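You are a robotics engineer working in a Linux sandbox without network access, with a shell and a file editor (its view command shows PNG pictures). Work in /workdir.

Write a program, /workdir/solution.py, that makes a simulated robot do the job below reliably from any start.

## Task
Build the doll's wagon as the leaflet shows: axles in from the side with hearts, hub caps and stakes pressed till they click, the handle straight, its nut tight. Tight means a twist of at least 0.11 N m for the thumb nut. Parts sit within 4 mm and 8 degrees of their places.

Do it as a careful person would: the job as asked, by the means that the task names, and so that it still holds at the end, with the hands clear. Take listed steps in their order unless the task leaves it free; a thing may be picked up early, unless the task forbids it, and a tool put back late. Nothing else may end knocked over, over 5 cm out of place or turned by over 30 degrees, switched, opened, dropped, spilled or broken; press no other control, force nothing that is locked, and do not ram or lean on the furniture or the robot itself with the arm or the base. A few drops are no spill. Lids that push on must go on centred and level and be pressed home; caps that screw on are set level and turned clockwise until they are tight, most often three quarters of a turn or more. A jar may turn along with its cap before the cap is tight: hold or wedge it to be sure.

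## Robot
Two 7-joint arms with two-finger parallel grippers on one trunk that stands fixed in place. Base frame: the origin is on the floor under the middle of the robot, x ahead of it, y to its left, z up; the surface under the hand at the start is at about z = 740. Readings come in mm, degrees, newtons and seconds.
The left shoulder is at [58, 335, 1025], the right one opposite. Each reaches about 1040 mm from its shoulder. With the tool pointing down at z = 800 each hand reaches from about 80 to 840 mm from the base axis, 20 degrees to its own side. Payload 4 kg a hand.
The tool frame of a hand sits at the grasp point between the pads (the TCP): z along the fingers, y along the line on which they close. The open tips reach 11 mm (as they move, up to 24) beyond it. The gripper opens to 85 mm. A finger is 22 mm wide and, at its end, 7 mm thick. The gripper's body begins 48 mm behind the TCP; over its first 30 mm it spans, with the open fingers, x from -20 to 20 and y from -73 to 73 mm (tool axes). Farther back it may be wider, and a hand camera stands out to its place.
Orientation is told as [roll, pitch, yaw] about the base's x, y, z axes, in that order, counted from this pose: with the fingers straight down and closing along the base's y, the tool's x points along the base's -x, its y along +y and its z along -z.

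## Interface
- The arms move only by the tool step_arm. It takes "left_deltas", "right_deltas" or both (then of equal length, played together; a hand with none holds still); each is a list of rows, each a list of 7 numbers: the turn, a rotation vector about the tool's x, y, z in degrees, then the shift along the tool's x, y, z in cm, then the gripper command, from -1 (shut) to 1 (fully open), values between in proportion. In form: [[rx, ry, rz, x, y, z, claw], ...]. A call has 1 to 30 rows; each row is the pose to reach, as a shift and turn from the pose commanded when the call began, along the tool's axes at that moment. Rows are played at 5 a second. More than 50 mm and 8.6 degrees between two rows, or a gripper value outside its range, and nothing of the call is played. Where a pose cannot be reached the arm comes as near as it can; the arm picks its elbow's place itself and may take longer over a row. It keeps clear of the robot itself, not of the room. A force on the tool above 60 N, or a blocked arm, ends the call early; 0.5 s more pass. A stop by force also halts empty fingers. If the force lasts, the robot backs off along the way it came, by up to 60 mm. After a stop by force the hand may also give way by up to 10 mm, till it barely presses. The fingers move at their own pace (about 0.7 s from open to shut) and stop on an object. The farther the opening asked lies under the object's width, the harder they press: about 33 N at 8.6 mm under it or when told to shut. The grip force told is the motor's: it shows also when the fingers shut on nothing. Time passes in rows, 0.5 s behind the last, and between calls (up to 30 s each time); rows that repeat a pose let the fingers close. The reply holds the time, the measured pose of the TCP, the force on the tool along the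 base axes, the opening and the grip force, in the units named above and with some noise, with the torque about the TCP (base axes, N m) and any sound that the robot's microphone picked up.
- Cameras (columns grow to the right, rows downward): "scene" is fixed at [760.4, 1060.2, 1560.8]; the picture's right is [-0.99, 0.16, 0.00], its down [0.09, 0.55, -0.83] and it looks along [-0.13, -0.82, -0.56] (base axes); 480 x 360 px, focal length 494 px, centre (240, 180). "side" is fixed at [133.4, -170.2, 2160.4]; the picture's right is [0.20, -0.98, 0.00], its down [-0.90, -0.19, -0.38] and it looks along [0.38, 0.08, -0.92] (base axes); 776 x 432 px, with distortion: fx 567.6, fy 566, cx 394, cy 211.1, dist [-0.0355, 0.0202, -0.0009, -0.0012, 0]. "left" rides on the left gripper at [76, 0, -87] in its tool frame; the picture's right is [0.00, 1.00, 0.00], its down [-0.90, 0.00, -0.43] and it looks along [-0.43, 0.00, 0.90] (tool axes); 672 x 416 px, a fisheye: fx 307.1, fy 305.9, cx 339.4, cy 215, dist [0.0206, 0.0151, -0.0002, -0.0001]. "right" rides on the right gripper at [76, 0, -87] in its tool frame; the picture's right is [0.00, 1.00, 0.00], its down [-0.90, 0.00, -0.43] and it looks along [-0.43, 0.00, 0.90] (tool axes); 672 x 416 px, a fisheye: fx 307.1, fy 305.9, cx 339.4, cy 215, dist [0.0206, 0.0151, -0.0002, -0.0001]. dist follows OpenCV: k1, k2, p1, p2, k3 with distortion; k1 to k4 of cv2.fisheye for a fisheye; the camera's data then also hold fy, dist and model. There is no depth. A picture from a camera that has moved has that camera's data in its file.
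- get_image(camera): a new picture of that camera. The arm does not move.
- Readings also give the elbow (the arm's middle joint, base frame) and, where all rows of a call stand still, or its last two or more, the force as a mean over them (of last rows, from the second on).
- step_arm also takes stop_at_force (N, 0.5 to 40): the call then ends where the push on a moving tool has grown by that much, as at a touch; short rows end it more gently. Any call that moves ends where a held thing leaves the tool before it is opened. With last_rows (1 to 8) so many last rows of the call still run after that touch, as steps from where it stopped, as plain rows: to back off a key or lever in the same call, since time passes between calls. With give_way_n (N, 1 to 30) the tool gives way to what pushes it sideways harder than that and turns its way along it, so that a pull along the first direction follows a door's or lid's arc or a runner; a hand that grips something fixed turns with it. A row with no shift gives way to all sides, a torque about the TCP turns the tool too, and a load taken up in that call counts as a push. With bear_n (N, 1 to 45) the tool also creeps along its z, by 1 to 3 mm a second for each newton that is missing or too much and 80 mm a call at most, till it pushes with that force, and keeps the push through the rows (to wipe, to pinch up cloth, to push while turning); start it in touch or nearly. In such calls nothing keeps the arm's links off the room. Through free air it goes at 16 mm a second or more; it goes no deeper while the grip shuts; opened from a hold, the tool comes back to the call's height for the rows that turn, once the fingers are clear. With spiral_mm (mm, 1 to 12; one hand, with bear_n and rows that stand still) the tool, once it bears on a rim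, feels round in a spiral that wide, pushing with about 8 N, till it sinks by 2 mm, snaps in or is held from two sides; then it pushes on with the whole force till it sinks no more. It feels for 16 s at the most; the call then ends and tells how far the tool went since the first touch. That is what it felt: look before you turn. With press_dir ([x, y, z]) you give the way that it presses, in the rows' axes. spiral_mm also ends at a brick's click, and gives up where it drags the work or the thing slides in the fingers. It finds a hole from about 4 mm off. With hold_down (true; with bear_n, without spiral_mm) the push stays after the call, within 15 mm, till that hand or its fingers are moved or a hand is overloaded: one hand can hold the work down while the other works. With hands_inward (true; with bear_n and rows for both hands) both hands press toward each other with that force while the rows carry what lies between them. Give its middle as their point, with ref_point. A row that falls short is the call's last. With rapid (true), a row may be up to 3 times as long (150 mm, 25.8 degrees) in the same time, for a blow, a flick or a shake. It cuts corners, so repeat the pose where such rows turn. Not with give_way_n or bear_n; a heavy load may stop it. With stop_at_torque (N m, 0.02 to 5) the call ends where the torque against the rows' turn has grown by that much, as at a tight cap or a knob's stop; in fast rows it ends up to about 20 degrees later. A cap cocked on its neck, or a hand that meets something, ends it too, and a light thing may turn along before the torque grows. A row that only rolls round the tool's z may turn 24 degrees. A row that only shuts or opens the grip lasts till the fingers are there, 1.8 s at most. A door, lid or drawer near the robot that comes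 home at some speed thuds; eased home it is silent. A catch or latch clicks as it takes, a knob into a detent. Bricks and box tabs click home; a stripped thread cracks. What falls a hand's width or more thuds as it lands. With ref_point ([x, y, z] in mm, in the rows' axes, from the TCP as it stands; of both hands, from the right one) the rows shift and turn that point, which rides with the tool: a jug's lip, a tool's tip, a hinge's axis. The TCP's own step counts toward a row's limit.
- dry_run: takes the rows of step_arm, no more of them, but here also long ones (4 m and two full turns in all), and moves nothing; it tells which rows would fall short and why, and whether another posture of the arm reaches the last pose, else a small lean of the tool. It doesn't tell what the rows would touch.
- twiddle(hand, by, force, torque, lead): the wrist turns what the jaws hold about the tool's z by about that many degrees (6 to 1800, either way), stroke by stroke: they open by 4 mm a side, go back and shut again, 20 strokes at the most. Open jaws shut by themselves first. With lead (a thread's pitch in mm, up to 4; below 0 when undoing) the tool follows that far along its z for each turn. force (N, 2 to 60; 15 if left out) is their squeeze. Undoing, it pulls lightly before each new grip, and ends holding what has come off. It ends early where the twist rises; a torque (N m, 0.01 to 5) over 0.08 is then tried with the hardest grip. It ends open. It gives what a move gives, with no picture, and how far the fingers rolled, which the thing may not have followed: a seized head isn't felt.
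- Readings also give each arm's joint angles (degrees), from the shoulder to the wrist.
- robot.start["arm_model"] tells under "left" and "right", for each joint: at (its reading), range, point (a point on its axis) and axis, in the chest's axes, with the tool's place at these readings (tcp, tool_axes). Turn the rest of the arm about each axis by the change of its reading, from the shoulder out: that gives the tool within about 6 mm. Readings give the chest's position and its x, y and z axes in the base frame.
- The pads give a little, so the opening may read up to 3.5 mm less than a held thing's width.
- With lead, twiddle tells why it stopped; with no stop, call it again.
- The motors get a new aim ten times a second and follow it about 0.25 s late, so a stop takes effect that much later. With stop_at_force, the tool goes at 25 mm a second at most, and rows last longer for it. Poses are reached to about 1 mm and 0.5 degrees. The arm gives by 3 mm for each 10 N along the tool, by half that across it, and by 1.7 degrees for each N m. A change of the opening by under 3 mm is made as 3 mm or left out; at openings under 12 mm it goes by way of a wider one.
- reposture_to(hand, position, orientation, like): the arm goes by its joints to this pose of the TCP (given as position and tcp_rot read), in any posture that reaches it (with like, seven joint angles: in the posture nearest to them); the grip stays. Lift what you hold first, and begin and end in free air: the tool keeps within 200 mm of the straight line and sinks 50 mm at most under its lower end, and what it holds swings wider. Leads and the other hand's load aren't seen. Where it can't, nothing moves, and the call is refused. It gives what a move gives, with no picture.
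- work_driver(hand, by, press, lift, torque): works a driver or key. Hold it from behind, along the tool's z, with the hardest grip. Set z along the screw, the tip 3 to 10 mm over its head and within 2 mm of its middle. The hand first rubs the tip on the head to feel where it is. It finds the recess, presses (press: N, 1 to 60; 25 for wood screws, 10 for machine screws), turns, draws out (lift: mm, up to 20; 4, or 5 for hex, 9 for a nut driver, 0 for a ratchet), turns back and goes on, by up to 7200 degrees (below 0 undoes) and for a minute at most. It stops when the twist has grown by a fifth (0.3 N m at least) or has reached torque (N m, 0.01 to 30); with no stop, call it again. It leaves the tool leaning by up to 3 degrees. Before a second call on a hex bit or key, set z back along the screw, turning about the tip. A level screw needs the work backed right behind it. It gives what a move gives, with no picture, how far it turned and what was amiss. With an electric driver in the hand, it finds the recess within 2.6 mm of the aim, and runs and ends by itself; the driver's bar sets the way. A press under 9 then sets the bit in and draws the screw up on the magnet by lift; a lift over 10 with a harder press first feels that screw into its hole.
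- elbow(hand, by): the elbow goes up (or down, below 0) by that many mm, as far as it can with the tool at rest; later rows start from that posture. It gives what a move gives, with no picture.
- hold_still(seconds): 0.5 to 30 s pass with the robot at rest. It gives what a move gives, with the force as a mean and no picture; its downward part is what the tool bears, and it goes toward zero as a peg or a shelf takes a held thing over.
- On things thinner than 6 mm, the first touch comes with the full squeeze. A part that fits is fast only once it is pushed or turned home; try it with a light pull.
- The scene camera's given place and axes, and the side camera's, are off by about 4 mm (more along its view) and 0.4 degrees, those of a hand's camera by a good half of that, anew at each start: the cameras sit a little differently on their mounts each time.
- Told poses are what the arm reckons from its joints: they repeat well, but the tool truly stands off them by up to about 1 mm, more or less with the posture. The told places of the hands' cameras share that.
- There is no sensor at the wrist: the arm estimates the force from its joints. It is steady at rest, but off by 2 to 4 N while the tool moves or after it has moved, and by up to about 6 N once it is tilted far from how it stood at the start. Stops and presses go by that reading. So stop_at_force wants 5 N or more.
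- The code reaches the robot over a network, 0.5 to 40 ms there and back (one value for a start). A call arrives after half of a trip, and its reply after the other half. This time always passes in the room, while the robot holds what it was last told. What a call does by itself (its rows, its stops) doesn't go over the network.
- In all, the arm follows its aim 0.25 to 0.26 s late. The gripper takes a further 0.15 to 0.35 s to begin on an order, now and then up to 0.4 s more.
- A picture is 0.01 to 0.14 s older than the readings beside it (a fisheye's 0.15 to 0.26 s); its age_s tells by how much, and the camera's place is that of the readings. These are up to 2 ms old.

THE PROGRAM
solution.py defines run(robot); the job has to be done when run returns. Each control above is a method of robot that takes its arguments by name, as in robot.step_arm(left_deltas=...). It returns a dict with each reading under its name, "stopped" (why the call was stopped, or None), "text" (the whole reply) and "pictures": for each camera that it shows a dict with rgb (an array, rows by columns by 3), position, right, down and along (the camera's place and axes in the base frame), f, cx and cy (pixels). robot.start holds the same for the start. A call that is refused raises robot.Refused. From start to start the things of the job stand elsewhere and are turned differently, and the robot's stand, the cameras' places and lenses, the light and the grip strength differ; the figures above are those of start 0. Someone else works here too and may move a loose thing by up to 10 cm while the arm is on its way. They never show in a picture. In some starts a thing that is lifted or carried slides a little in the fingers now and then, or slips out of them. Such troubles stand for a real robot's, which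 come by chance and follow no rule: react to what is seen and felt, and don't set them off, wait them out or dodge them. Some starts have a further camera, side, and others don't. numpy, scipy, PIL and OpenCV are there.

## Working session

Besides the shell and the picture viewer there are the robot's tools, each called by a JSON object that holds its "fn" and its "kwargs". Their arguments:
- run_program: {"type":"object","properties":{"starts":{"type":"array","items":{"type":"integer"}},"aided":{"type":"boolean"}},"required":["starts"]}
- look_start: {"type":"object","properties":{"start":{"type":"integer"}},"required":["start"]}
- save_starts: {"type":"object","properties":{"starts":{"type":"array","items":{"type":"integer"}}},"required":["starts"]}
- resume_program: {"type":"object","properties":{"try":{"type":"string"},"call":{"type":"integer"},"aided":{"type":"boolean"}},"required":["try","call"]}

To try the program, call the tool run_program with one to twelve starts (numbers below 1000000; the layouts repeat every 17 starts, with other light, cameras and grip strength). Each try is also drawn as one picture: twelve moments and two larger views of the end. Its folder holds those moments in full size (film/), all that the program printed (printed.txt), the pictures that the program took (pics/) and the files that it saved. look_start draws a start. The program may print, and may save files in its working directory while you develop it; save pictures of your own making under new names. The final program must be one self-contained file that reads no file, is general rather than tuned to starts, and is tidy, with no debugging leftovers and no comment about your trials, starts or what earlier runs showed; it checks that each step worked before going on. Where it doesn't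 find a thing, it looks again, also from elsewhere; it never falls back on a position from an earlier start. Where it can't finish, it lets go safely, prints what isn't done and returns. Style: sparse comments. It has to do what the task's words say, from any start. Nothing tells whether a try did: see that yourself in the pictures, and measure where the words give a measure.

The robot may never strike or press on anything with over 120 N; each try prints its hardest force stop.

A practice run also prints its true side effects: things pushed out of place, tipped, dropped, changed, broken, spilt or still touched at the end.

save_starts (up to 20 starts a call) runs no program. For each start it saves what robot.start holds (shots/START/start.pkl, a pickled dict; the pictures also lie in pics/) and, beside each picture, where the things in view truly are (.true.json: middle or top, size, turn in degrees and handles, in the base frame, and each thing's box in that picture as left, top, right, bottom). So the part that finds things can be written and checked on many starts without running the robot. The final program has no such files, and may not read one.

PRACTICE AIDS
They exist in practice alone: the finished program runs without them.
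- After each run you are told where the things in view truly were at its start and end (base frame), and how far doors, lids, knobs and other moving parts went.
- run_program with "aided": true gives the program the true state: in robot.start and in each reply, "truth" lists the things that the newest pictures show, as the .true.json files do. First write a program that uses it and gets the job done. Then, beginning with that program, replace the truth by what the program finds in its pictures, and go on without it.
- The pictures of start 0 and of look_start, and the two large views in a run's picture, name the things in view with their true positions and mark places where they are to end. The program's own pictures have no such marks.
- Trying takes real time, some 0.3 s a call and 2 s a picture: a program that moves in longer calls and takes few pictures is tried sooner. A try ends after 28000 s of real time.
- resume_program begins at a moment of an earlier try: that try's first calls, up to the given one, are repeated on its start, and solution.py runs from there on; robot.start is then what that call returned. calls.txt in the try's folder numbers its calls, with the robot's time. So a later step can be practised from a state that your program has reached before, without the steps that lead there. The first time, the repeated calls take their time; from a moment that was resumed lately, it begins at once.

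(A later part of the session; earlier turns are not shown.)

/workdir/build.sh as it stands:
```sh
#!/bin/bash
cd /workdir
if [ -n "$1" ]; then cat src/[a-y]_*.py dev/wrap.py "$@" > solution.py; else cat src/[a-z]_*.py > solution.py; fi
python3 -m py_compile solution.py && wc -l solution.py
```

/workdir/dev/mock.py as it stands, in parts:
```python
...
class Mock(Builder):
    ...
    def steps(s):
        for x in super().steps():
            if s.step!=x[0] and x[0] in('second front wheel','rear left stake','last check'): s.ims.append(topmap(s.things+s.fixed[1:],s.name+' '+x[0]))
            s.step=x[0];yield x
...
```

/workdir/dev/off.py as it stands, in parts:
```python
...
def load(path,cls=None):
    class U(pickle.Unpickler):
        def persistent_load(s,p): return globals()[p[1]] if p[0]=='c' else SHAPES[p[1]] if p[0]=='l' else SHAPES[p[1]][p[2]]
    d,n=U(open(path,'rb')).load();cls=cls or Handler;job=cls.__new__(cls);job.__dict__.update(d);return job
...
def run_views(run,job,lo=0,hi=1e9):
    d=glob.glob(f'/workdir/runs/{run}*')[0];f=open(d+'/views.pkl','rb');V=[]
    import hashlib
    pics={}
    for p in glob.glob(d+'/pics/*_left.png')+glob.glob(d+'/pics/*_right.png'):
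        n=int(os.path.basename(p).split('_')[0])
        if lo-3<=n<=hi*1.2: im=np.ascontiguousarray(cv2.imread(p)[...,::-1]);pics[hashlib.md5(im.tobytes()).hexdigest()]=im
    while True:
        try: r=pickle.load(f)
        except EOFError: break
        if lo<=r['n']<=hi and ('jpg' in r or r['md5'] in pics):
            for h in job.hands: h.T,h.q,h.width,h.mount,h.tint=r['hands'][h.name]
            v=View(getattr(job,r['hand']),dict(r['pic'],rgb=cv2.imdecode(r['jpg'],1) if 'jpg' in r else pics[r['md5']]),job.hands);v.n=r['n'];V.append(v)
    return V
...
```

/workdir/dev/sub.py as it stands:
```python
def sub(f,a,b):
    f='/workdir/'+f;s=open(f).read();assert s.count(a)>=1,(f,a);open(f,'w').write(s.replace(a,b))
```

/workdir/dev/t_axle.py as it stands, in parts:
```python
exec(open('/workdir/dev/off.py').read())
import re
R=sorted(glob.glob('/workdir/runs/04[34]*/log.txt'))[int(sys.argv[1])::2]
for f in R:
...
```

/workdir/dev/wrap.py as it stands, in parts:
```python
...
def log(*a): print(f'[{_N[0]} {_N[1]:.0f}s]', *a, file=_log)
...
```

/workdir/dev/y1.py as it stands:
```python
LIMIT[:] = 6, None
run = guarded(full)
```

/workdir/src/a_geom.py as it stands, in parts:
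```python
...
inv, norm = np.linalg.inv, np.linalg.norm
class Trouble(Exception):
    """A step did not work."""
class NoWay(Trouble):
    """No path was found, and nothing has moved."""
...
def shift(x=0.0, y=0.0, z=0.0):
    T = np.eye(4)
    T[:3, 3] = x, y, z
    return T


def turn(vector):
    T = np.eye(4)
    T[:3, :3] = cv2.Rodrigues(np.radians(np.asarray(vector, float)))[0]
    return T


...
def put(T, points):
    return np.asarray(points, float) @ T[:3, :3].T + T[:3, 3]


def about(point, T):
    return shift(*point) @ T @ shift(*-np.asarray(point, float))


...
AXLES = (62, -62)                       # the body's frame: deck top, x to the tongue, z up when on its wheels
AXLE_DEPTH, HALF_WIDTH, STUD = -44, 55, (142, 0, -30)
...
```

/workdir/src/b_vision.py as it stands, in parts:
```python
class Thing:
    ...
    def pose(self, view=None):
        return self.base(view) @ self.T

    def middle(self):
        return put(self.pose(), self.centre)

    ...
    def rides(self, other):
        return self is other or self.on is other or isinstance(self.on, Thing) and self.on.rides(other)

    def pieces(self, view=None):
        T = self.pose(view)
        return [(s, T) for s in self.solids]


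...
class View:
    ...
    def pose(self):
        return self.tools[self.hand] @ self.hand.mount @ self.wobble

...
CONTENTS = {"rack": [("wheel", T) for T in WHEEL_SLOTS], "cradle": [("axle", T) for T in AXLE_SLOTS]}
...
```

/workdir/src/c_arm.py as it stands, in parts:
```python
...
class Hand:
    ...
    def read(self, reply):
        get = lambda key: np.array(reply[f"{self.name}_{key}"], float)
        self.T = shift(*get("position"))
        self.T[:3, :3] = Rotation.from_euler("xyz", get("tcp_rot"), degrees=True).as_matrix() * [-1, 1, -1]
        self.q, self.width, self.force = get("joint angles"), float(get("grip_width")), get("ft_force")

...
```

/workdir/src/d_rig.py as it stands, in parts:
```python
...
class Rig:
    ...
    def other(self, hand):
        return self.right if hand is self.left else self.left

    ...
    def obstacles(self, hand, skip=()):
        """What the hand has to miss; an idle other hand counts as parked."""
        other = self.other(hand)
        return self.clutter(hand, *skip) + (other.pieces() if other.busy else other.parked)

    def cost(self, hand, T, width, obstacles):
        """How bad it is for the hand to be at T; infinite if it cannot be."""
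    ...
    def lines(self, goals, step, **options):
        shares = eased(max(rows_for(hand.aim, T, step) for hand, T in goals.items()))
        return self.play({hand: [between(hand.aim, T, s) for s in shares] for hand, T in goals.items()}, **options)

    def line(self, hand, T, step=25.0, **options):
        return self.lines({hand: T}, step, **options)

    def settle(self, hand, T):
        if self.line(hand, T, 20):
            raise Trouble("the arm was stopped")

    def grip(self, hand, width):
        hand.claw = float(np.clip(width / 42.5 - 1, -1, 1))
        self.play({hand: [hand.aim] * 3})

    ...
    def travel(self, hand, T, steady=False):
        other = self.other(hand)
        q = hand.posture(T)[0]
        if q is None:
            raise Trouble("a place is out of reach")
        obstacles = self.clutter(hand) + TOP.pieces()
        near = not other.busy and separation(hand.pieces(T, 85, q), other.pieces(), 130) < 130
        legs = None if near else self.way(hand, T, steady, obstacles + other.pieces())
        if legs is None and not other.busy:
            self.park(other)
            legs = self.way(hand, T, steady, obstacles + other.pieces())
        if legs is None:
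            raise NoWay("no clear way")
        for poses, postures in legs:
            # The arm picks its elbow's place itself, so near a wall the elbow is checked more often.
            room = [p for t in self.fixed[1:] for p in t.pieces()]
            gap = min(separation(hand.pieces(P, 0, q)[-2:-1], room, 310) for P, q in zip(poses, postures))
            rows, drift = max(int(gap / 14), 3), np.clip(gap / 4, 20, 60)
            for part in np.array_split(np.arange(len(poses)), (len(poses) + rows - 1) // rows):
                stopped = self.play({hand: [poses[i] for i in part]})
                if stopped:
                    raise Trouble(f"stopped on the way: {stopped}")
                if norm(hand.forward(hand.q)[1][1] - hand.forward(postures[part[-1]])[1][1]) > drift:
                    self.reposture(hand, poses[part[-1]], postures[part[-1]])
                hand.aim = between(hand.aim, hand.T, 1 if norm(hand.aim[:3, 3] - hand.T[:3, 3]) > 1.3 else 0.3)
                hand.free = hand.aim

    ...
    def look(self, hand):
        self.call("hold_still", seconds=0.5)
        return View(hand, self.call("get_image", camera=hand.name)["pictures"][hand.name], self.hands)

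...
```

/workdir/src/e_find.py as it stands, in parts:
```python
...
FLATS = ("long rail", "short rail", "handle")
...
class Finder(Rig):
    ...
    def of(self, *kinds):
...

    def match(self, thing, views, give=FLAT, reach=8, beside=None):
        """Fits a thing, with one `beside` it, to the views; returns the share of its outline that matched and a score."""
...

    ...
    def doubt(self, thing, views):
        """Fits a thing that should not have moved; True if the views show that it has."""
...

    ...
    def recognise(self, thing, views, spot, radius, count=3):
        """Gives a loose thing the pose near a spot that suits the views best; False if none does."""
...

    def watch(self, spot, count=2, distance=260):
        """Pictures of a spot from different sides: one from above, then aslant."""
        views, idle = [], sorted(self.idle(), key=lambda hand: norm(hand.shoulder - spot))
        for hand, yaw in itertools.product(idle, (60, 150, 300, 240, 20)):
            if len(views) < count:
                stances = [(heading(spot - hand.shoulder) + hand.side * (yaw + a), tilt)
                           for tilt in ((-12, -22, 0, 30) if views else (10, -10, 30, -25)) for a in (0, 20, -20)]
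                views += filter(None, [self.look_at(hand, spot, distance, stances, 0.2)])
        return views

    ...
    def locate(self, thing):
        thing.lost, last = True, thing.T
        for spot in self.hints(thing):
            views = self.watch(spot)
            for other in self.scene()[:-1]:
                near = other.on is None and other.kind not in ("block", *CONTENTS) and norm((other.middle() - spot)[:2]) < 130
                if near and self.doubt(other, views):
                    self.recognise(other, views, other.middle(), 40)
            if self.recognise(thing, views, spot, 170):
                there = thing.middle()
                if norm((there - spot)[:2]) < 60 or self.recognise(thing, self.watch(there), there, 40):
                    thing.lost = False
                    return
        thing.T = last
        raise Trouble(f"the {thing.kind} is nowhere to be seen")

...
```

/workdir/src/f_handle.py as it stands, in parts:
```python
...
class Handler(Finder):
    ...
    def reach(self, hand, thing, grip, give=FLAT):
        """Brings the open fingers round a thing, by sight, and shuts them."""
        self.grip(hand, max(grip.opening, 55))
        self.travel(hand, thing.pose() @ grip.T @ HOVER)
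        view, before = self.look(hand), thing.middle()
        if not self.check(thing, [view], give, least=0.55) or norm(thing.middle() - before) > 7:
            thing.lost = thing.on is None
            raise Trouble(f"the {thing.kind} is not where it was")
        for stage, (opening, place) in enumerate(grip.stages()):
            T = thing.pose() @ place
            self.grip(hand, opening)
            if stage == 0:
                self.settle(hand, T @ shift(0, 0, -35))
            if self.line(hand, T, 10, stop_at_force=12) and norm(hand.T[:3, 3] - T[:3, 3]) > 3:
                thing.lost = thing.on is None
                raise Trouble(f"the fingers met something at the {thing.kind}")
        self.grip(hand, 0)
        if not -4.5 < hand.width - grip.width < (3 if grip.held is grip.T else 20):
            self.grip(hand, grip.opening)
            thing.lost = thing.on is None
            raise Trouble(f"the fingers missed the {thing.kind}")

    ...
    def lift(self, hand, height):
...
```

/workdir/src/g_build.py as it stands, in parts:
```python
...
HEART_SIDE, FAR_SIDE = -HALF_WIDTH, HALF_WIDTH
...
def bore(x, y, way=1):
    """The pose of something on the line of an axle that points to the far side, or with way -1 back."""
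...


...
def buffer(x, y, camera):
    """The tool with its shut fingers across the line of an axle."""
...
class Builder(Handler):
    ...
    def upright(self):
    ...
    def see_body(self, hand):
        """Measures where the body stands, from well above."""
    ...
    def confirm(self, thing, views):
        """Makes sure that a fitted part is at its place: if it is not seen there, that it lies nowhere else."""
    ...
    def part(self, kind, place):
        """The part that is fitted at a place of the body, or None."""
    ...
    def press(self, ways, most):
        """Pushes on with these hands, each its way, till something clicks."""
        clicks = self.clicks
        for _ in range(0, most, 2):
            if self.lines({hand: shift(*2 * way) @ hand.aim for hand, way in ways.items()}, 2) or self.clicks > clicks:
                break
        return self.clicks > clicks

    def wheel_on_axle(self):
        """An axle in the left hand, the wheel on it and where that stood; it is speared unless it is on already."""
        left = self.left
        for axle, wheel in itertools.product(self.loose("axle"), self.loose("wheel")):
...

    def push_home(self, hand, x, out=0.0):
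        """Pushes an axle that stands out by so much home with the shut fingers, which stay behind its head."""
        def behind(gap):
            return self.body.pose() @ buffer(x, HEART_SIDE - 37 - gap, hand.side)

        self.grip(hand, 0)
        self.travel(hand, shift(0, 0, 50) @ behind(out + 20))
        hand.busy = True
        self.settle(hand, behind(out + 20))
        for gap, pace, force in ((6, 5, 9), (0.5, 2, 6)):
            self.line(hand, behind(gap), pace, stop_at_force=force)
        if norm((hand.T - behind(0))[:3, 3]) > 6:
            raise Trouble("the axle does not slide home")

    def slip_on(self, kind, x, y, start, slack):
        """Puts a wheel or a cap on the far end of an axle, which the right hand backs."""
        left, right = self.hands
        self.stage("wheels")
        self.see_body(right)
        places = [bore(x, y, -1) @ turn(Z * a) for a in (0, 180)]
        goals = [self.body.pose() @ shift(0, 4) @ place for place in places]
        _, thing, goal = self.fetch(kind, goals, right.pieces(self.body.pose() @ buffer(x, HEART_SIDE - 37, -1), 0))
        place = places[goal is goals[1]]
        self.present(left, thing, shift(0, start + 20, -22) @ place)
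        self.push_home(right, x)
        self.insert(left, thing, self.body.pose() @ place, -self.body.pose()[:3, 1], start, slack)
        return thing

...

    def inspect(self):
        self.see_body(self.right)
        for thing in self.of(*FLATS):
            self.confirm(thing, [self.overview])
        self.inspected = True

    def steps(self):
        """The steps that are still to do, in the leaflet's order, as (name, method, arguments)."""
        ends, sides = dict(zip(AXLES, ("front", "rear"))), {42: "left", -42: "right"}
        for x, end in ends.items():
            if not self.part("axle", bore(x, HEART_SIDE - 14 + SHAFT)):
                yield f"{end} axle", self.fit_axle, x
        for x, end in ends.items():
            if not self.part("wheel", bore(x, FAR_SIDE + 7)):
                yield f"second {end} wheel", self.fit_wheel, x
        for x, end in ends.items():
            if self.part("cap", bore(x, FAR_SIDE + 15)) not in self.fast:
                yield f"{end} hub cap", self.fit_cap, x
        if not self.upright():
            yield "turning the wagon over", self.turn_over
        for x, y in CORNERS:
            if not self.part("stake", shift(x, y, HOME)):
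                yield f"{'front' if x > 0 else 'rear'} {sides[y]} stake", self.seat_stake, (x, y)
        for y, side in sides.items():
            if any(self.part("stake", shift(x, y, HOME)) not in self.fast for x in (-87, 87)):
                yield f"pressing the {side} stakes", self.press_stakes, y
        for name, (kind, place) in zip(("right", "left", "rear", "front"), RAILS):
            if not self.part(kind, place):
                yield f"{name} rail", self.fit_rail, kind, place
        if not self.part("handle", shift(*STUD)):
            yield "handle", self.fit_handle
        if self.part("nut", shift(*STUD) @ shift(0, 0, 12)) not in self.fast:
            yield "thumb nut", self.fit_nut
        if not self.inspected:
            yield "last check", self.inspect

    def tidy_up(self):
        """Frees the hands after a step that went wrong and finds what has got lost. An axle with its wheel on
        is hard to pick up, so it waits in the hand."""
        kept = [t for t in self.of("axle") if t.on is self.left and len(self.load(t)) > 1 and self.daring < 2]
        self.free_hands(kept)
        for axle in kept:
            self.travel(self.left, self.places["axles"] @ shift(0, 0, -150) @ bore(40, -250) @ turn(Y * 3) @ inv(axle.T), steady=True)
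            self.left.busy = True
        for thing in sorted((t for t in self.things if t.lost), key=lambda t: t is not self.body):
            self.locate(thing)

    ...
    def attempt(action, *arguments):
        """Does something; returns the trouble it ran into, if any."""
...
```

```bash
cd /workdir && cat > dev/t_play.py <<'E'
exec(open('/workdir/dev/off.py').read())
import re,subprocess
for run in sys.argv[1:]:
  for d in sorted(glob.glob(f'/workdir/runs/{run}*')):
    r=os.path.basename(d);L=open(d+'/log.txt').read();out=[]
    for n,name in re.findall(r'^\[(\d+) \d+s\] STEP (.*)',L,re.M):
        if name not in('rear hub cap','rear left stake','left rail','last check'): continue
        n=int(n);job=load(f'{d}/mark_{n}.pkl',Builder)
        m=[int(x) for x in re.findall(r'^\[(\d+) \d+s\] fit#\d+ see_body',L,re.M) if int(x)>=n]
        V=run_views(r,job,m[0],m[0]) if m else []
        if not V: continue
        job.match(job.body,V);s=name[:9]+':'
        for x in AXLES:
            for kind,y in(('cap',70),('wheel',62),('wheel',-62)):
                t=job.part(kind,bore(x,y))
                if not t: s+='   - ';continue
                q,sc=job.match(t,V,(1,5,1,1,1,1),6);s+=' %4.1f'%abs(put(t.T,t.centre)[1]) if q>.5 and sc>8 else '   ? '
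            s+=' |'
        out.append(s)
    print(r);print('\n'.join(out))
E
python3 dev/t_play.py 046
```

```text
046_start2000
rear hub :   ?  62.5 61.8 |   -  63.1 62.8 |
rear left:   ?    ?  61.6 |   ?    ?  62.1 |
left rail:   ?    ?  61.4 |   ?    ?  60.7 |
last chec:   ?    ?  64.9 |   ?    ?    ?  |
046_start2001
rear hub :   ?  63.6 61.6 |   -  63.3 61.8 |
rear left:   ?    ?  60.9 |   ?    ?    ?  |
left rail:   ?  65.2 60.5 |   ?  63.9   ?  |
last chec:   ?    ?  61.4 |   ?    ?    ?  |
046_start2002
rear hub :   ?  64.0 62.1 |   -  62.5 62.2 |
rear left:   ?  63.6 61.7 |   ?    ?    ?  |
left rail:   ?  65.6 60.9 |   ?  64.3   ?  |
last chec:   ?    ?  62.4 |   ?    ?  64.7 |
046_start2003
rear hub :   ?  65.3 62.1 |   -  64.6 62.0 |
rear left:   ?  63.7   ?  |   ?  64.7   ?  |
left rail:   ?  64.9 61.4 |   ?  64.9   ?  |
last chec:   ?    ?  62.9 |   ?    ?    ?  |
046_start2004
rear hub :   ?  62.6 61.7 |   -  62.1 61.9 |
rear left:   ?    ?  61.4 |   ?    ?    ?  |
left rail:   ?    ?  62.4 |   ?  63.3 62.1 |
last chec:   ?    ?  62.8 |   ?    ?  65.9 |
046_start2005
rear hub :   ?  63.7 62.5 |   -  64.4 61.8 |
rear left:   ?  62.7 62.4 |   ?    ?    ?  |
left rail:   ?  64.8   ?  |   ?  63.9   ?  |
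last chec:   ?    ?    ?  |   ?    ?    ?  |
046_start2006

046_start2007
rear hub :   ?  63.4 61.3 |   -  62.5 61.7 |
rear left:   ?    ?  61.4 |   ?    ?  61.7 |
left rail:   ?  64.2 60.4 |   ?  63.9 60.6 |
last chec:   ?    ?    ?  |   ?    ?    ?  |
```

```bash
cd /workdir && cat > /tmp/s.py <<'E'
exec(open('dev/sub.py').read())
f='src/e_find.py'
sub(f,'''    def watch(self, spot''','''    def has_moved(self, thing, views):
        """Whether the views show a loose thing at a new place, which it is then given."""
        before = thing.middle()
        return self.doubt(thing, views) and self.recognise(thing, views, before, 110) and norm(thing.middle() - before) > 8

    def watch(self, spot''')
sub(f,'''                near = other.on is None and other.kind not in ("block", *CONTENTS) and norm((other.middle() - spot)[:2]) < 130
                if near and self.doubt(other, views):
                    self.recognise(other, views, other.middle(), 40)
''','''                near = norm((other.middle() - spot)[:2]) < 110 + other.solids[0].radius
                if near and other.on is None and other.kind not in ("block", *CONTENTS):
                    self.has_moved(other, views)
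''')
f='src/f_handle.py'
sub(f,'''        view, before = self.look(hand), thing.middle()
''','''        view, before = self.look(hand), thing.middle()
        if not thing.rides(self.body) and self.has_moved(self.body, [view]):
            self.body.lost = True
            raise Trouble("the wagon is not where it was")
''')
sub('src/d_rig.py','raise Trouble("a place is out of reach")','raise NoWay("a place is out of reach")')
g='src/g_build.py'
sub(g,'''            if self.lines({hand: shift(*2 * way) @ hand.aim for hand, way in ways.items()}, 2) or self.clicks > clicks:
                break
''','''            stopped = self.lines({hand: shift(*2 * way) @ hand.aim for hand, way in ways.items()}, 2)
            if stopped or self.clicks > clicks or any(hand.force @ way < -50 for hand, way in ways.items()):
                break
''')
sub(g,'''        clicks = self.clicks
        self.lines({hand: shift(0, 0, -12) @ T for hand, T in overs.items()}, 2)
        for hand, stake in zip(self.hands, pair):
            if stake not in self.fast and self.press({hand: -Z}, 22):
                self.fast.add(stake)
            self.line(hand, shift(0, 0, -12) @ overs[hand], 4)
        if self.clicks - clicks > 1:
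            self.fast.update(pair)
''','''        due = self.clicks + len(set(pair) - self.fast)
        self.lines({hand: shift(0, 0, -12) @ T for hand, T in overs.items()}, 2)
        for hand, stake in zip(self.hands, pair):
            if self.clicks < due and stake not in self.fast and self.press({hand: -Z}, 22):
                self.fast.add(stake)
            self.line(hand, shift(0, 0, -12) @ overs[hand], 4)
        if self.clicks >= due:
            self.fast.update(pair)
''')
sub(g,'''    def push_home(self, hand, x, out=0.0):
        """Pushes an axle that stands out by so much home with the shut fingers, which stay behind its head."""
        def behind(gap):
            return self.body.pose() @ buffer(x, HEART_SIDE - 37 - gap, hand.side)

        self.grip(hand, 0)
        self.travel(hand, shift(0, 0, 50) @ behind(out + 20))
        hand.busy = True
        self.settle(hand, behind(out + 20))
        for gap, pace, force in ((6, 5, 9), (0.5, 2, 6)):
            self.line(hand, behind(gap), pace, stop_at_force=force)
        if norm((hand.T - behind(0))[:3, 3]) > 6:
''','''    def behind(self, hand, x, gap):
        """The tool's pose with the shut fingers that far from the head of an axle that is home."""
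        over = about((x, 0, AXLE_DEPTH), turn(Y * 180 * self.upright()))
        return self.body.pose() @ over @ buffer(x, HEART_SIDE - 37 - gap, hand.side)

    def push_home(self, hand, x, out=0.0):
        """Pushes an axle that stands out by so much home with the shut fingers, which stay behind its head."""
        self.grip(hand, 0)
        self.travel(hand, shift(0, 0, 50) @ self.behind(hand, x, out + 20))
        hand.busy = True
        self.settle(hand, self.behind(hand, x, out + 20))
        for gap, pace, force in ((6, 5, 9), (0.5, 2, 6)):
            self.line(hand, self.behind(hand, x, gap), pace, stop_at_force=force)
        if norm((hand.T - self.behind(hand, x, 0))[:3, 3]) > 6:
''')
sub(g,'right.pieces(self.body.pose() @ buffer(x, HEART_SIDE - 37, -1), 0))','right.pieces(self.behind(right, x, 0), 0))')
sub(g,'''    def inspect(self):
        self.see_body(self.right)
        for thing in self.of(*FLATS):
            self.confirm(thing, [self.overview])
        self.inspected = True
''','''    def inspect(self):
        """Tightening the nut drags the body along its axles, so these are pushed home once more."""
        right = self.right
        self.see_body(right)
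        for x in AXLES:
            if not self.daring and self.cost(right, self.behind(right, x, 20), 0, self.obstacles(right)) < np.inf:
                self.push_home(right, x)
                self.line(right, self.behind(right, x, 12), 4)
                self.lift(right, 70)
        self.see_body(right)
        for thing in self.of(*FLATS):
            self.confirm(thing, [self.overview])
        self.inspected = True
''')
sub(g,'''        for thing in sorted((t for t in self.things if t.lost), key=lambda t: t is not self.body):
''','''        if not self.body.lost:
            self.attempt(self.see_body, self.right)
        for thing in sorted((t for t in self.things if t.lost), key=lambda t: t is not self.body):
''')
E
python3 /tmp/s.py; ./build.sh dev/y1.py; (W=200 ./mk 0 2 | grep -v 'HANDS 3' | tail -12); ./build.sh dev/y1.py; grep -h "STEP" runs/046_start2000/log.txt | tail -3;  grep -h "STEP" runs/046_start2004/log.txt | tail -2
```

```text
2200 solution.py
{'axles': (490, -110, 0), 'wheels': (490, -150, 180), 'upright': (480, -160, 80)}
0 left 0 relays 6 sim 1845 cpu 49
{'axles': (470, -150, 0), 'wheels': (470, -150, 180), 'upright': (500, -140, 80)}
2200 solution.py
[876 1695s] STEP handle
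[939 1828s] STEP thumb nut
[1057 2272s] STEP last check
[1231 2154s] STEP thumb nut
[1360 2604s] STEP last check
```

```bash
cd /workdir && cat > /tmp/s.py <<'E'
exec(open('dev/sub.py').read())
f='src/e_find.py'
sub(f,'''        before = thing.middle()
        return self.doubt(thing, views) and self.recognise(thing, views, before, 110) and norm(thing.middle() - before) > 8
''','''        T, before = thing.T, thing.middle()
        doubted, thing.T = self.doubt(thing, views), T
        return doubted and self.recognise(thing, views, before, 110) and norm(thing.middle() - before) > 8
''')
E
python3 /tmp/s.py; ./build.sh dev/y1.py; python3 -c "import solution"
```

```text
2201 solution.py
```

{"fn": "run_program", "kwargs": {"starts": [2008,2009,2010,2011,2012,2013,2014,2006], "aided": false}}

```text
start 2008: the program ran to its end; ended at 2481 s after 1200 calls; force stops 0; side effects: none; picture: runs/047_start2008/film.png
truly, at the start (base frame, mm): doll wagon body middle [644.0, 26.0, 768.0], turned 86.0 degrees; wagon axle middle [674.0, 298.0, 761.0], turned -180.0 degrees; wagon wheel middle [562.0, 301.0, 774.0], turned -90.0 degrees; wagon wheel middle [562.0, 221.0, 774.0], turned -90.0 degrees; wagon axle middle [718.0, 298.0, 761.0], turned -180.0 degrees; wagon wheel middle [618.0, 301.0, 774.0], turned -90.0 degrees; wagon wheel middle [618.0, 221.0, 774.0], turned -90.0 degrees; long side rail middle [584.0, -295.0, 745.0], turned -1.0 degrees; short end rail middle [749.0, -216.0, 745.0], turned -95.0 degrees; long side rail middle [534.0, -415.0, 745.0], turned 56.0 degrees; short end rail middle [743.0, -356.0, 745.0], turned -113.0 degrees; wagon handle middle [500.0, -12.0, 744.0], turned -111.0 degrees; hub cap middle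 [763.0, 110.0, 746.0], turned -143.0 degrees; hub cap middle [610.0, -199.0, 746.0], turned 157.0 degrees; corner stake middle [760.0, 329.0, 748.0], turned 153.0 degrees; corner stake middle [542.0, -177.0, 748.0], turned -93.0 degrees
truly, at the end (base frame, mm): doll wagon body middle [504.0, -71.0, 782.0], turned 82.0 degrees; wagon axle middle [510.0, -46.0, 767.0], turned 81.0 degrees; wagon wheel middle [428.0, -159.0, 768.0], turned -98.0 degrees; wagon wheel middle [572.0, -56.0, 768.0], turned -99.0 degrees; wagon axle middle [491.0, -168.0, 767.0], turned -98.0 degrees; wagon wheel middle [446.0, -37.0, 768.0], turned -98.0 degrees; wagon wheel middle [553.0, -177.0, 768.0], turned -99.0 degrees; long side rail middle [539.0, -113.0, 827.0], turned -98.0 degrees; short end rail middle [511.0, -20.0, 837.0], turned -9.0 degrees; long side rail middle [458.0, -101.0, 827.0], turned -98.0 degrees; short end rail middle [485.0, -192.0, 837.0], turned -8.0 degrees; wagon handle middle [525.0, 74.0, 784.0], turned 82.0 degrees; hub cap middle [432.0, -34.0, 767.0], turned -99.0 degrees; corner stake middle [527.0, -199.0, 826.0], turned 171.0 degrees; corner stake middle [444.0, -187.0, 826.0], turned -38.0 degrees; corner stake middle [553.0, -27.0, 826.0], turned -54.0 degrees
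left: [] 2454

start 2009: the program ran to its end; ended at 2728 s after 1396 calls; force stops 0; side effects: none; picture: runs/047_start2009/film.png
truly, at the start (base frame, mm): doll wagon body middle [605.0, 49.0, 768.0], turned 90.0 degrees; wagon axle middle [700.0, 372.0, 761.0], turned -175.0 degrees; wagon wheel middle [501.0, 398.0, 774.0], turned -103.0 degrees; wagon wheel middle [484.0, 320.0, 774.0], turned -103.0 degrees; wagon axle middle [744.0, 375.0, 761.0], turned -175.0 degrees; wagon wheel middle [556.0, 386.0, 774.0], turned -103.0 degrees; wagon wheel middle [538.0, 308.0, 774.0], turned -103.0 degrees; long side rail middle [540.0, -224.0, 745.0], turned 8.0 degrees; short end rail middle [651.0, -372.0, 745.0], turned -147.0 degrees; long side rail middle [554.0, -300.0, 745.0], turned 178.0 degrees; short end rail middle [706.0, -192.0, 745.0], turned 61.0 degrees; wagon handle middle [416.0, 49.0, 744.0], turned 29.0 degrees; hub cap middle [689.0, 163.0, 746.0], turned -18.0 degrees; hub cap middle [506.0, 198.0, 746.0], turned -82.0 degrees; corner stake middle [691.0, 228.0, 748.0], turned -6.0 degrees; corner stake middle [437.0, 180.0, 748.0], turned 131.0 degrees
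truly, at the end (base frame, mm): doll wagon body middle [506.0, -86.0, 782.0], turned 78.0 degrees; wagon axle middle [514.0, -62.0, 767.0], turned 78.0 degrees; wagon wheel middle [548.0, -195.0, 768.0], turned 78.0 degrees; wagon wheel middle [424.0, -168.0, 768.0], turned 78.0 degrees; wagon axle middle [487.0, -182.0, 767.0], turned 78.0 degrees; wagon wheel middle [575.0, -75.0, 768.0], turned 78.0 degrees; wagon wheel middle [450.0, -48.0, 768.0], turned -102.0 degrees; long side rail middle [538.0, -130.0, 827.0], turned 77.0 degrees; short end rail middle [480.0, -205.0, 837.0], turned -13.0 degrees; long side rail middle [458.0, -111.0, 827.0], turned 77.0 degrees; short end rail middle [518.0, -36.0, 837.0], turned -13.0 degrees; wagon handle middle [535.0, 58.0, 784.0], turned 80.0 degrees; hub cap middle [410.0, -165.0, 767.0], turned 78.0 degrees; hub cap middle [436.0, -45.0, 767.0], turned -102.0 degrees; corner stake middle [476.0, -27.0, 826.0], turned -27.0 degrees; corner stake middle [438.0, -197.0, 826.0], turned 62.0 degrees
rear left stake: something slipped from the left hand
front rail: something slipped from the right hand
left: [] 2702

start 2010: the program ran to its end; ended at 2507 s after 1181 calls; force stops 0; side effects: none; picture: runs/047_start2010/film.png
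truly, at the start (base frame, mm): doll wagon body middle [598.0, -77.0, 768.0], turned 90.0 degrees; wagon axle middle [729.0, 286.0, 761.0], turned 166.0 degrees; wagon wheel middle [466.0, 310.0, 774.0], turned -66.0 degrees; wagon wheel middle [499.0, 237.0, 774.0], turned -66.0 degrees; wagon axle middle [772.0, 275.0, 761.0], turned 166.0 degrees; wagon wheel middle [517.0, 333.0, 774.0], turned -66.0 degrees; wagon wheel middle [550.0, 260.0, 774.0], turned -66.0 degrees; long side rail middle [578.0, -317.0, 745.0], turned 9.0 degrees; short end rail middle [797.0, -366.0, 745.0], turned -82.0 degrees; long side rail middle [591.0, -526.0, 745.0], turned 29.0 degrees; short end rail middle [738.0, -323.0, 745.0], turned -97.0 degrees; wagon handle middle [439.0, -148.0, 744.0], turned 125.0 degrees; hub cap middle [588.0, 122.0, 746.0], turned -61.0 degrees; hub cap middle [436.0, 74.0, 746.0], turned -166.0 degrees; corner stake middle [752.0, 130.0, 748.0], turned 15.0 degrees; corner stake middle [466.0, -144.0, 752.0], turned -4.0 degrees
truly, at the end (base frame, mm): doll wagon body middle [487.0, -109.0, 782.0], turned 80.0 degrees; wagon axle middle [494.0, -84.0, 767.0], turned 80.0 degrees; wagon wheel middle [409.0, -194.0, 768.0], turned 80.0 degrees; wagon wheel middle [533.0, -217.0, 768.0], turned -100.0 degrees; wagon axle middle [472.0, -206.0, 767.0], turned -100.0 degrees; wagon wheel middle [430.0, -72.0, 768.0], turned 81.0 degrees; wagon wheel middle [555.0, -95.0, 768.0], turned 80.0 degrees; long side rail middle [440.0, -136.0, 827.0], turned 80.0 degrees; short end rail middle [496.0, -59.0, 837.0], turned -10.0 degrees; long side rail middle [521.0, -151.0, 827.0], turned -100.0 degrees; short end rail middle [467.0, -229.0, 837.0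], turned -10.0 degrees; wagon handle middle [511.0, 37.0, 784.0], turned 81.0 degrees; hub cap middle [394.0, -191.0, 767.0], turned 80.0 degrees; hub cap middle [416.0, -69.0, 767.0], turned -100.0 degrees; corner stake middle [537.0, -65.0, 826.0], turned 109.0 degrees; corner stake middle [507.0, -237.0, 826.0], turned 95.0 degrees
left: [] 2482

start 2011: the program ran to its end; ended at 2432 s after 1143 calls; force stops 0; side effects: none; picture: runs/047_start2011/film.png
truly, at the start (base frame, mm): doll wagon body middle [605.0, -51.0, 768.0], turned 90.0 degrees; wagon axle middle [749.0, 267.0, 761.0], turned -178.0 degrees; wagon wheel middle [487.0, 293.0, 774.0], turned -84.0 degrees; wagon wheel middle [495.0, 214.0, 774.0], turned -84.0 degrees; wagon axle middle [793.0, 268.0, 761.0], turned -178.0 degrees; wagon wheel middle [543.0, 299.0, 774.0], turned -84.0 degrees; wagon wheel middle [550.0, 219.0, 774.0], turned -84.0 degrees; long side rail middle [602.0, -350.0, 745.0], turned -3.0 degrees; short end rail middle [467.0, -173.0, 745.0], turned -138.0 degrees; long side rail middle [608.0, -462.0, 745.0], turned -148.0 degrees; short end rail middle [809.0, -360.0, 745.0], turned 2.0 degrees; wagon handle middle [657.0, -232.0, 744.0], turned -4.0 degrees; hub cap middle [342.0, 69.0, 746.0], turned 155.0 degrees; hub cap middle [612.0, 120.0, 746.0], turned -139.0 degrees; corner stake middle [491.0, 85.0, 748.0], turned -146.0 degrees; corner stake middle [506.0, -283.0, 748.0], turned 35.0 degrees
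truly, at the end (base frame, mm): doll wagon body middle [508.0, -76.0, 782.0], turned 78.0 degrees; wagon axle middle [515.0, -52.0, 767.0], turned 78.0 degrees; wagon wheel middle [427.0, -159.0, 768.0], turned -102.0 degrees; wagon wheel middle [550.0, -186.0, 768.0], turned 78.0 degrees; wagon axle middle [489.0, -173.0, 767.0], turned 78.0 degrees; wagon wheel middle [452.0, -38.0, 768.0], turned -102.0 degrees; wagon wheel middle [576.0, -64.0, 768.0], turned 78.0 degrees; long side rail middle [460.0, -102.0, 827.0], turned -103.0 degrees; short end rail middle [482.0, -196.0, 837.0], turned 167.0 degrees; long side rail middle [542.0, -120.0, 827.0], turned 78.0 degrees; short end rail middle [520.0, -27.0, 837.0], turned 168.0 degrees; wagon handle middle [540.0, 69.0, 784.0], turned 78.0 degrees; hub cap middle [412.0, -156.0, 767.0], turned -102.0 degrees; hub cap middle [438.0, -35.0, 767.0], turned -102.0 degrees; corner stake middle [442.0, -188.0, 826.0], turned 48.0 degrees; corner stake middle [560.0, -35.0, 826.0], turned -55.0 degrees
left: [] 2408

start 2012: the program ran to its end; ended at 2360 s after 1126 calls; force stops 0; side effects: none; picture: runs/047_start2012/film.png
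truly, at the start (base frame, mm): doll wagon body middle [617.0, -167.0, 768.0], turned 91.0 degrees; wagon axle middle [694.0, 229.0, 761.0], turned 157.0 degrees; wagon wheel middle [537.0, 240.0, 774.0], turned -96.0 degrees; wagon wheel middle [529.0, 161.0, 774.0], turned -96.0 degrees; wagon axle middle [734.0, 212.0, 761.0], turned 157.0 degrees; wagon wheel middle [593.0, 235.0, 774.0], turned -96.0 degrees; wagon wheel middle [585.0, 155.0, 774.0], turned -96.0 degrees; long side rail middle [431.0, -368.0, 745.0], turned -12.0 degrees; short end rail middle [733.0, -552.0, 745.0], turned -117.0 degrees; long side rail middle [447.0, -506.0, 745.0], turned 143.0 degrees; short end rail middle [766.0, -437.0, 745.0], turned -164.0 degrees; wagon handle middle [466.0, -62.0, 744.0], turned 99.0 degrees; hub cap middle [662.0, 19.0, 746.0], turned -62.0 degrees; hub cap middle [803.0, 171.0, 746.0], turned -102.0 degrees; corner stake middle [595.0, 5.0, 748.0], turned 147.0 degrees; corner stake middle [551.0, -402.0, 748.0], turned 18.0 degrees
truly, at the end (base frame, mm): doll wagon body middle [484.0, -116.0, 782.0], turned 79.0 degrees; wagon axle middle [492.0, -91.0, 767.0], turned 79.0 degrees; wagon wheel middle [553.0, -103.0, 768.0], turned -101.0 degrees; wagon wheel middle [405.0, -200.0, 768.0], turned -100.0 degrees; wagon axle middle [468.0, -212.0, 767.0], turned 80.0 degrees; wagon wheel middle [530.0, -223.0, 768.0], turned -100.0 degrees; wagon wheel middle [428.0, -80.0, 768.0], turned -100.0 degrees; long side rail middle [437.0, -143.0, 827.0], turned 79.0 degrees; short end rail middle [494.0, -66.0, 837.0], turned 169.0 degrees; long side rail middle [518.0, -159.0, 827.0], turned 79.0 degrees; short end rail middle [462.0, -236.0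, 837.0], turned -11.0 degrees; wagon handle middle [511.0, 29.0, 784.0], turned 81.0 degrees; hub cap middle [414.0, -77.0, 767.0], turned -101.0 degrees; hub cap middle [390.0, -198.0, 767.0], turned -100.0 degrees; corner stake middle [420.0, -229.0, 826.0], turned 49.0 degrees; corner stake middle [453.0, -58.0, 826.0], turned -101.0 degrees
rear hub cap: the fingers missed the cap
left: [] 2338

start 2013: the program ran to its end; ended at 2490 s after 1166 calls; force stops 0; side effects: none; picture: runs/047_start2013/film.png
truly, at the start (base frame, mm): doll wagon body middle [615.0, -187.0, 768.0], turned 84.0 degrees; wagon axle middle [617.0, 181.0, 761.0], turned 151.0 degrees; wagon wheel middle [440.0, 129.0, 774.0], turned -116.0 degrees; wagon wheel middle [404.0, 57.0, 774.0], turned -116.0 degrees; wagon axle middle [655.0, 159.0, 761.0], turned 151.0 degrees; wagon wheel middle [490.0, 104.0, 774.0], turned -116.0 degrees; wagon wheel middle [455.0, 33.0, 774.0], turned -116.0 degrees; long side rail middle [608.0, -408.0, 745.0], turned -9.0 degrees; short end rail middle [746.0, -374.0, 745.0], turned -95.0 degrees; long side rail middle [662.0, -603.0, 745.0], turned 105.0 degrees; short end rail middle [855.0, -483.0, 745.0], turned 36.0 degrees; wagon handle middle [406.0, -194.0, 744.0], turned -73.0 degrees; hub cap middle [517.0, -113.0, 746.0], turned -39.0 degrees; hub cap middle [737.0, 255.0, 746.0], turned 3.0 degrees; corner stake middle [702.0, -1.0, 748.0], turned -15.0 degrees; corner stake middle [497.0, -258.0, 748.0], turned -80.0 degrees
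truly, at the end (base frame, mm): doll wagon body middle [492.0, -133.0, 782.0], turned 65.0 degrees; wagon axle middle [452.0, -223.0, 767.0], turned 65.0 degrees; wagon wheel middle [561.0, -137.0, 768.0], turned -115.0 degrees; wagon wheel middle [393.0, -196.0, 768.0], turned -115.0 degrees; wagon axle middle [504.0, -111.0, 767.0], turned 65.0 degrees; wagon wheel middle [509.0, -250.0, 768.0], turned -115.0 degrees; wagon wheel middle [446.0, -84.0, 768.0], turned -115.0 degrees; long side rail middle [514.0, -183.0, 827.0], turned 65.0 degrees; short end rail middle [440.0, -244.0, 837.0], turned 155.0 degrees; long side rail middle [439.0, -147.0, 827.0], turned -115.0 degrees; short end rail middle [514.0, -87.0, 837.0], turned -26.0 degrees; wagon handle middle [553.0, 1.0, 784.0], turned 67.0 degrees; hub cap middle [380.0, -190.0, 767.0], turned -115.0 degrees; hub cap middle [433.0, -78.0, 767.0], turned 65.0 degrees; corner stake middle [475.0, -69.0, 826.0], turned -39.0 degrees; corner stake middle [401.0, -227.0, 826.0], turned -71.0 degrees
front right stake: something slipped from the right hand
front right stake: stopped on the way: stopped in row 16 (right hand): the arm was blocked (upper arm on something outside); the commanded pose is now the measured one
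left: [] 2466

start 2014: the program ran to its end; ended at 2288 s after 1087 calls; force stops 0; side effects: none; picture: runs/047_start2014/film.png
truly, at the start (base frame, mm): doll wagon body middle [619.0, -58.0, 768.0], turned 90.0 degrees; wagon axle middle [674.0, 248.0, 761.0], turned -180.0 degrees; wagon wheel middle [515.0, 249.0, 774.0], turned -69.0 degrees; wagon wheel middle [544.0, 174.0, 774.0], turned -69.0 degrees; wagon axle middle [718.0, 248.0, 761.0], turned -180.0 degrees; wagon wheel middle [567.0, 269.0, 774.0], turned -69.0 degrees; wagon wheel middle [596.0, 194.0, 774.0], turned -69.0 degrees; long side rail middle [568.0, -344.0, 745.0], turned -4.0 degrees; short end rail middle [808.0, -457.0, 745.0], turned 53.0 degrees; long side rail middle [560.0, -390.0, 745.0], turned 1.0 degrees; short end rail middle [567.0, -463.0, 745.0], turned -24.0 degrees; wagon handle middle [397.0, -133.0, 744.0], turned 21.0 degrees; hub cap middle [755.0, 349.0, 746.0], turned 111.0 degrees; hub cap middle [724.0, 101.0, 746.0], turned -13.0 degrees; corner stake middle [482.0, 95.0, 748.0], turned 139.0 degrees; corner stake middle [698.0, -220.0, 748.0], turned 151.0 degrees
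truly, at the end (base frame, mm): doll wagon body middle [493.0, -115.0, 782.0], turned 68.0 degrees; wagon axle middle [458.0, -206.0, 767.0], turned 68.0 degrees; wagon wheel middle [399.0, -182.0, 768.0], turned -112.0 degrees; wagon wheel middle [516.0, -230.0, 768.0], turned 68.0 degrees; wagon axle middle [504.0, -91.0, 767.0], turned -112.0 degrees; wagon wheel middle [445.0, -67.0, 768.0], turned -112.0 degrees; wagon wheel middle [562.0, -114.0, 768.0], turned 68.0 degrees; long side rail middle [518.0, -164.0, 827.0], turned 68.0 degrees; short end rail middle [513.0, -67.0, 837.0], turned 158.0 degrees; long side rail middle [442.0, -132.0, 827.0], turned -112.0 degrees; short end rail middle [448.0, -228.0, 837.0], turned -22.0 degrees; wagon handle middle [548.0, 22.0, 784.0], turned 69.0 degrees; hub cap middle [431.0, -61.0, 767.0], turned 68.0 degrees; hub cap middle [385.0, -176.0, 767.0], turned 68.0 degrees; corner stake middle [486.0, -245.0, 826.0], turned -100.0 degrees; corner stake middle [408.0, -213.0, 826.0], turned 54.0 degrees
left: [] 2266

start 2006: the program ran to its end; ended at 2439 s after 1163 calls; force stops 0; side effects: none; picture: runs/047_start2006/film.png
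truly, at the start (base frame, mm): doll wagon body middle [614.0, -65.0, 768.0], turned 93.0 degrees; wagon axle middle [657.0, 260.0, 761.0], turned -174.0 degrees; wagon wheel middle [468.0, 244.0, 774.0], turned -74.0 degrees; wagon wheel middle [491.0, 168.0, 774.0], turned -74.0 degrees; wagon axle middle [701.0, 264.0, 761.0], turned -174.0 degrees; wagon wheel middle [522.0, 260.0, 774.0], turned -74.0 degrees; wagon wheel middle [544.0, 183.0, 774.0], turned -74.0 degrees; long side rail middle [481.0, -10.0, 745.0], turned 82.0 degrees; short end rail middle [764.0, -351.0, 745.0], turned 170.0 degrees; long side rail middle [535.0, -422.0, 745.0], turned 41.0 degrees; short end rail middle [796.0, -465.0, 745.0], turned 66.0 degrees; wagon handle middle [627.0, -285.0, 744.0], turned -21.0 degrees; hub cap middle [792.0, 281.0, 746.0], turned -40.0 degrees; hub cap middle [789.0, 204.0, 746.0], turned 96.0 degrees; corner stake middle [659.0, 120.0, 748.0], turned -23.0 degrees; corner stake middle [495.0, -133.0, 748.0], turned -82.0 degrees
truly, at the end (base frame, mm): doll wagon body middle [488.0, -115.0, 782.0], turned 77.0 degrees; wagon axle middle [468.0, -212.0, 767.0], turned 78.0 degrees; wagon wheel middle [529.0, -225.0, 768.0], turned 78.0 degrees; wagon wheel middle [405.0, -198.0, 768.0], turned -103.0 degrees; wagon axle middle [494.0, -91.0, 767.0], turned 77.0 degrees; wagon wheel middle [555.0, -105.0, 768.0], turned 78.0 degrees; wagon wheel middle [432.0, -77.0, 768.0], turned -102.0 degrees; long side rail middle [521.0, -160.0, 827.0], turned 76.0 degrees; short end rail middle [460.0, -235.0, 837.0], turned 166.0 degrees; long side rail middle [440.0, -141.0, 827.0], turned 77.0 degrees; short end rail middle [500.0, -66.0, 837.0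], turned 167.0 degrees; wagon handle middle [521.0, 28.0, 784.0], turned 78.0 degrees; hub cap middle [391.0, -195.0, 767.0], turned 78.0 degrees; hub cap middle [417.0, -73.0, 767.0], turned -103.0 degrees; corner stake middle [501.0, -245.0, 826.0], turned -88.0 degrees; corner stake middle [459.0, -56.0, 826.0], turned 46.0 degrees
left: [] 2415
```

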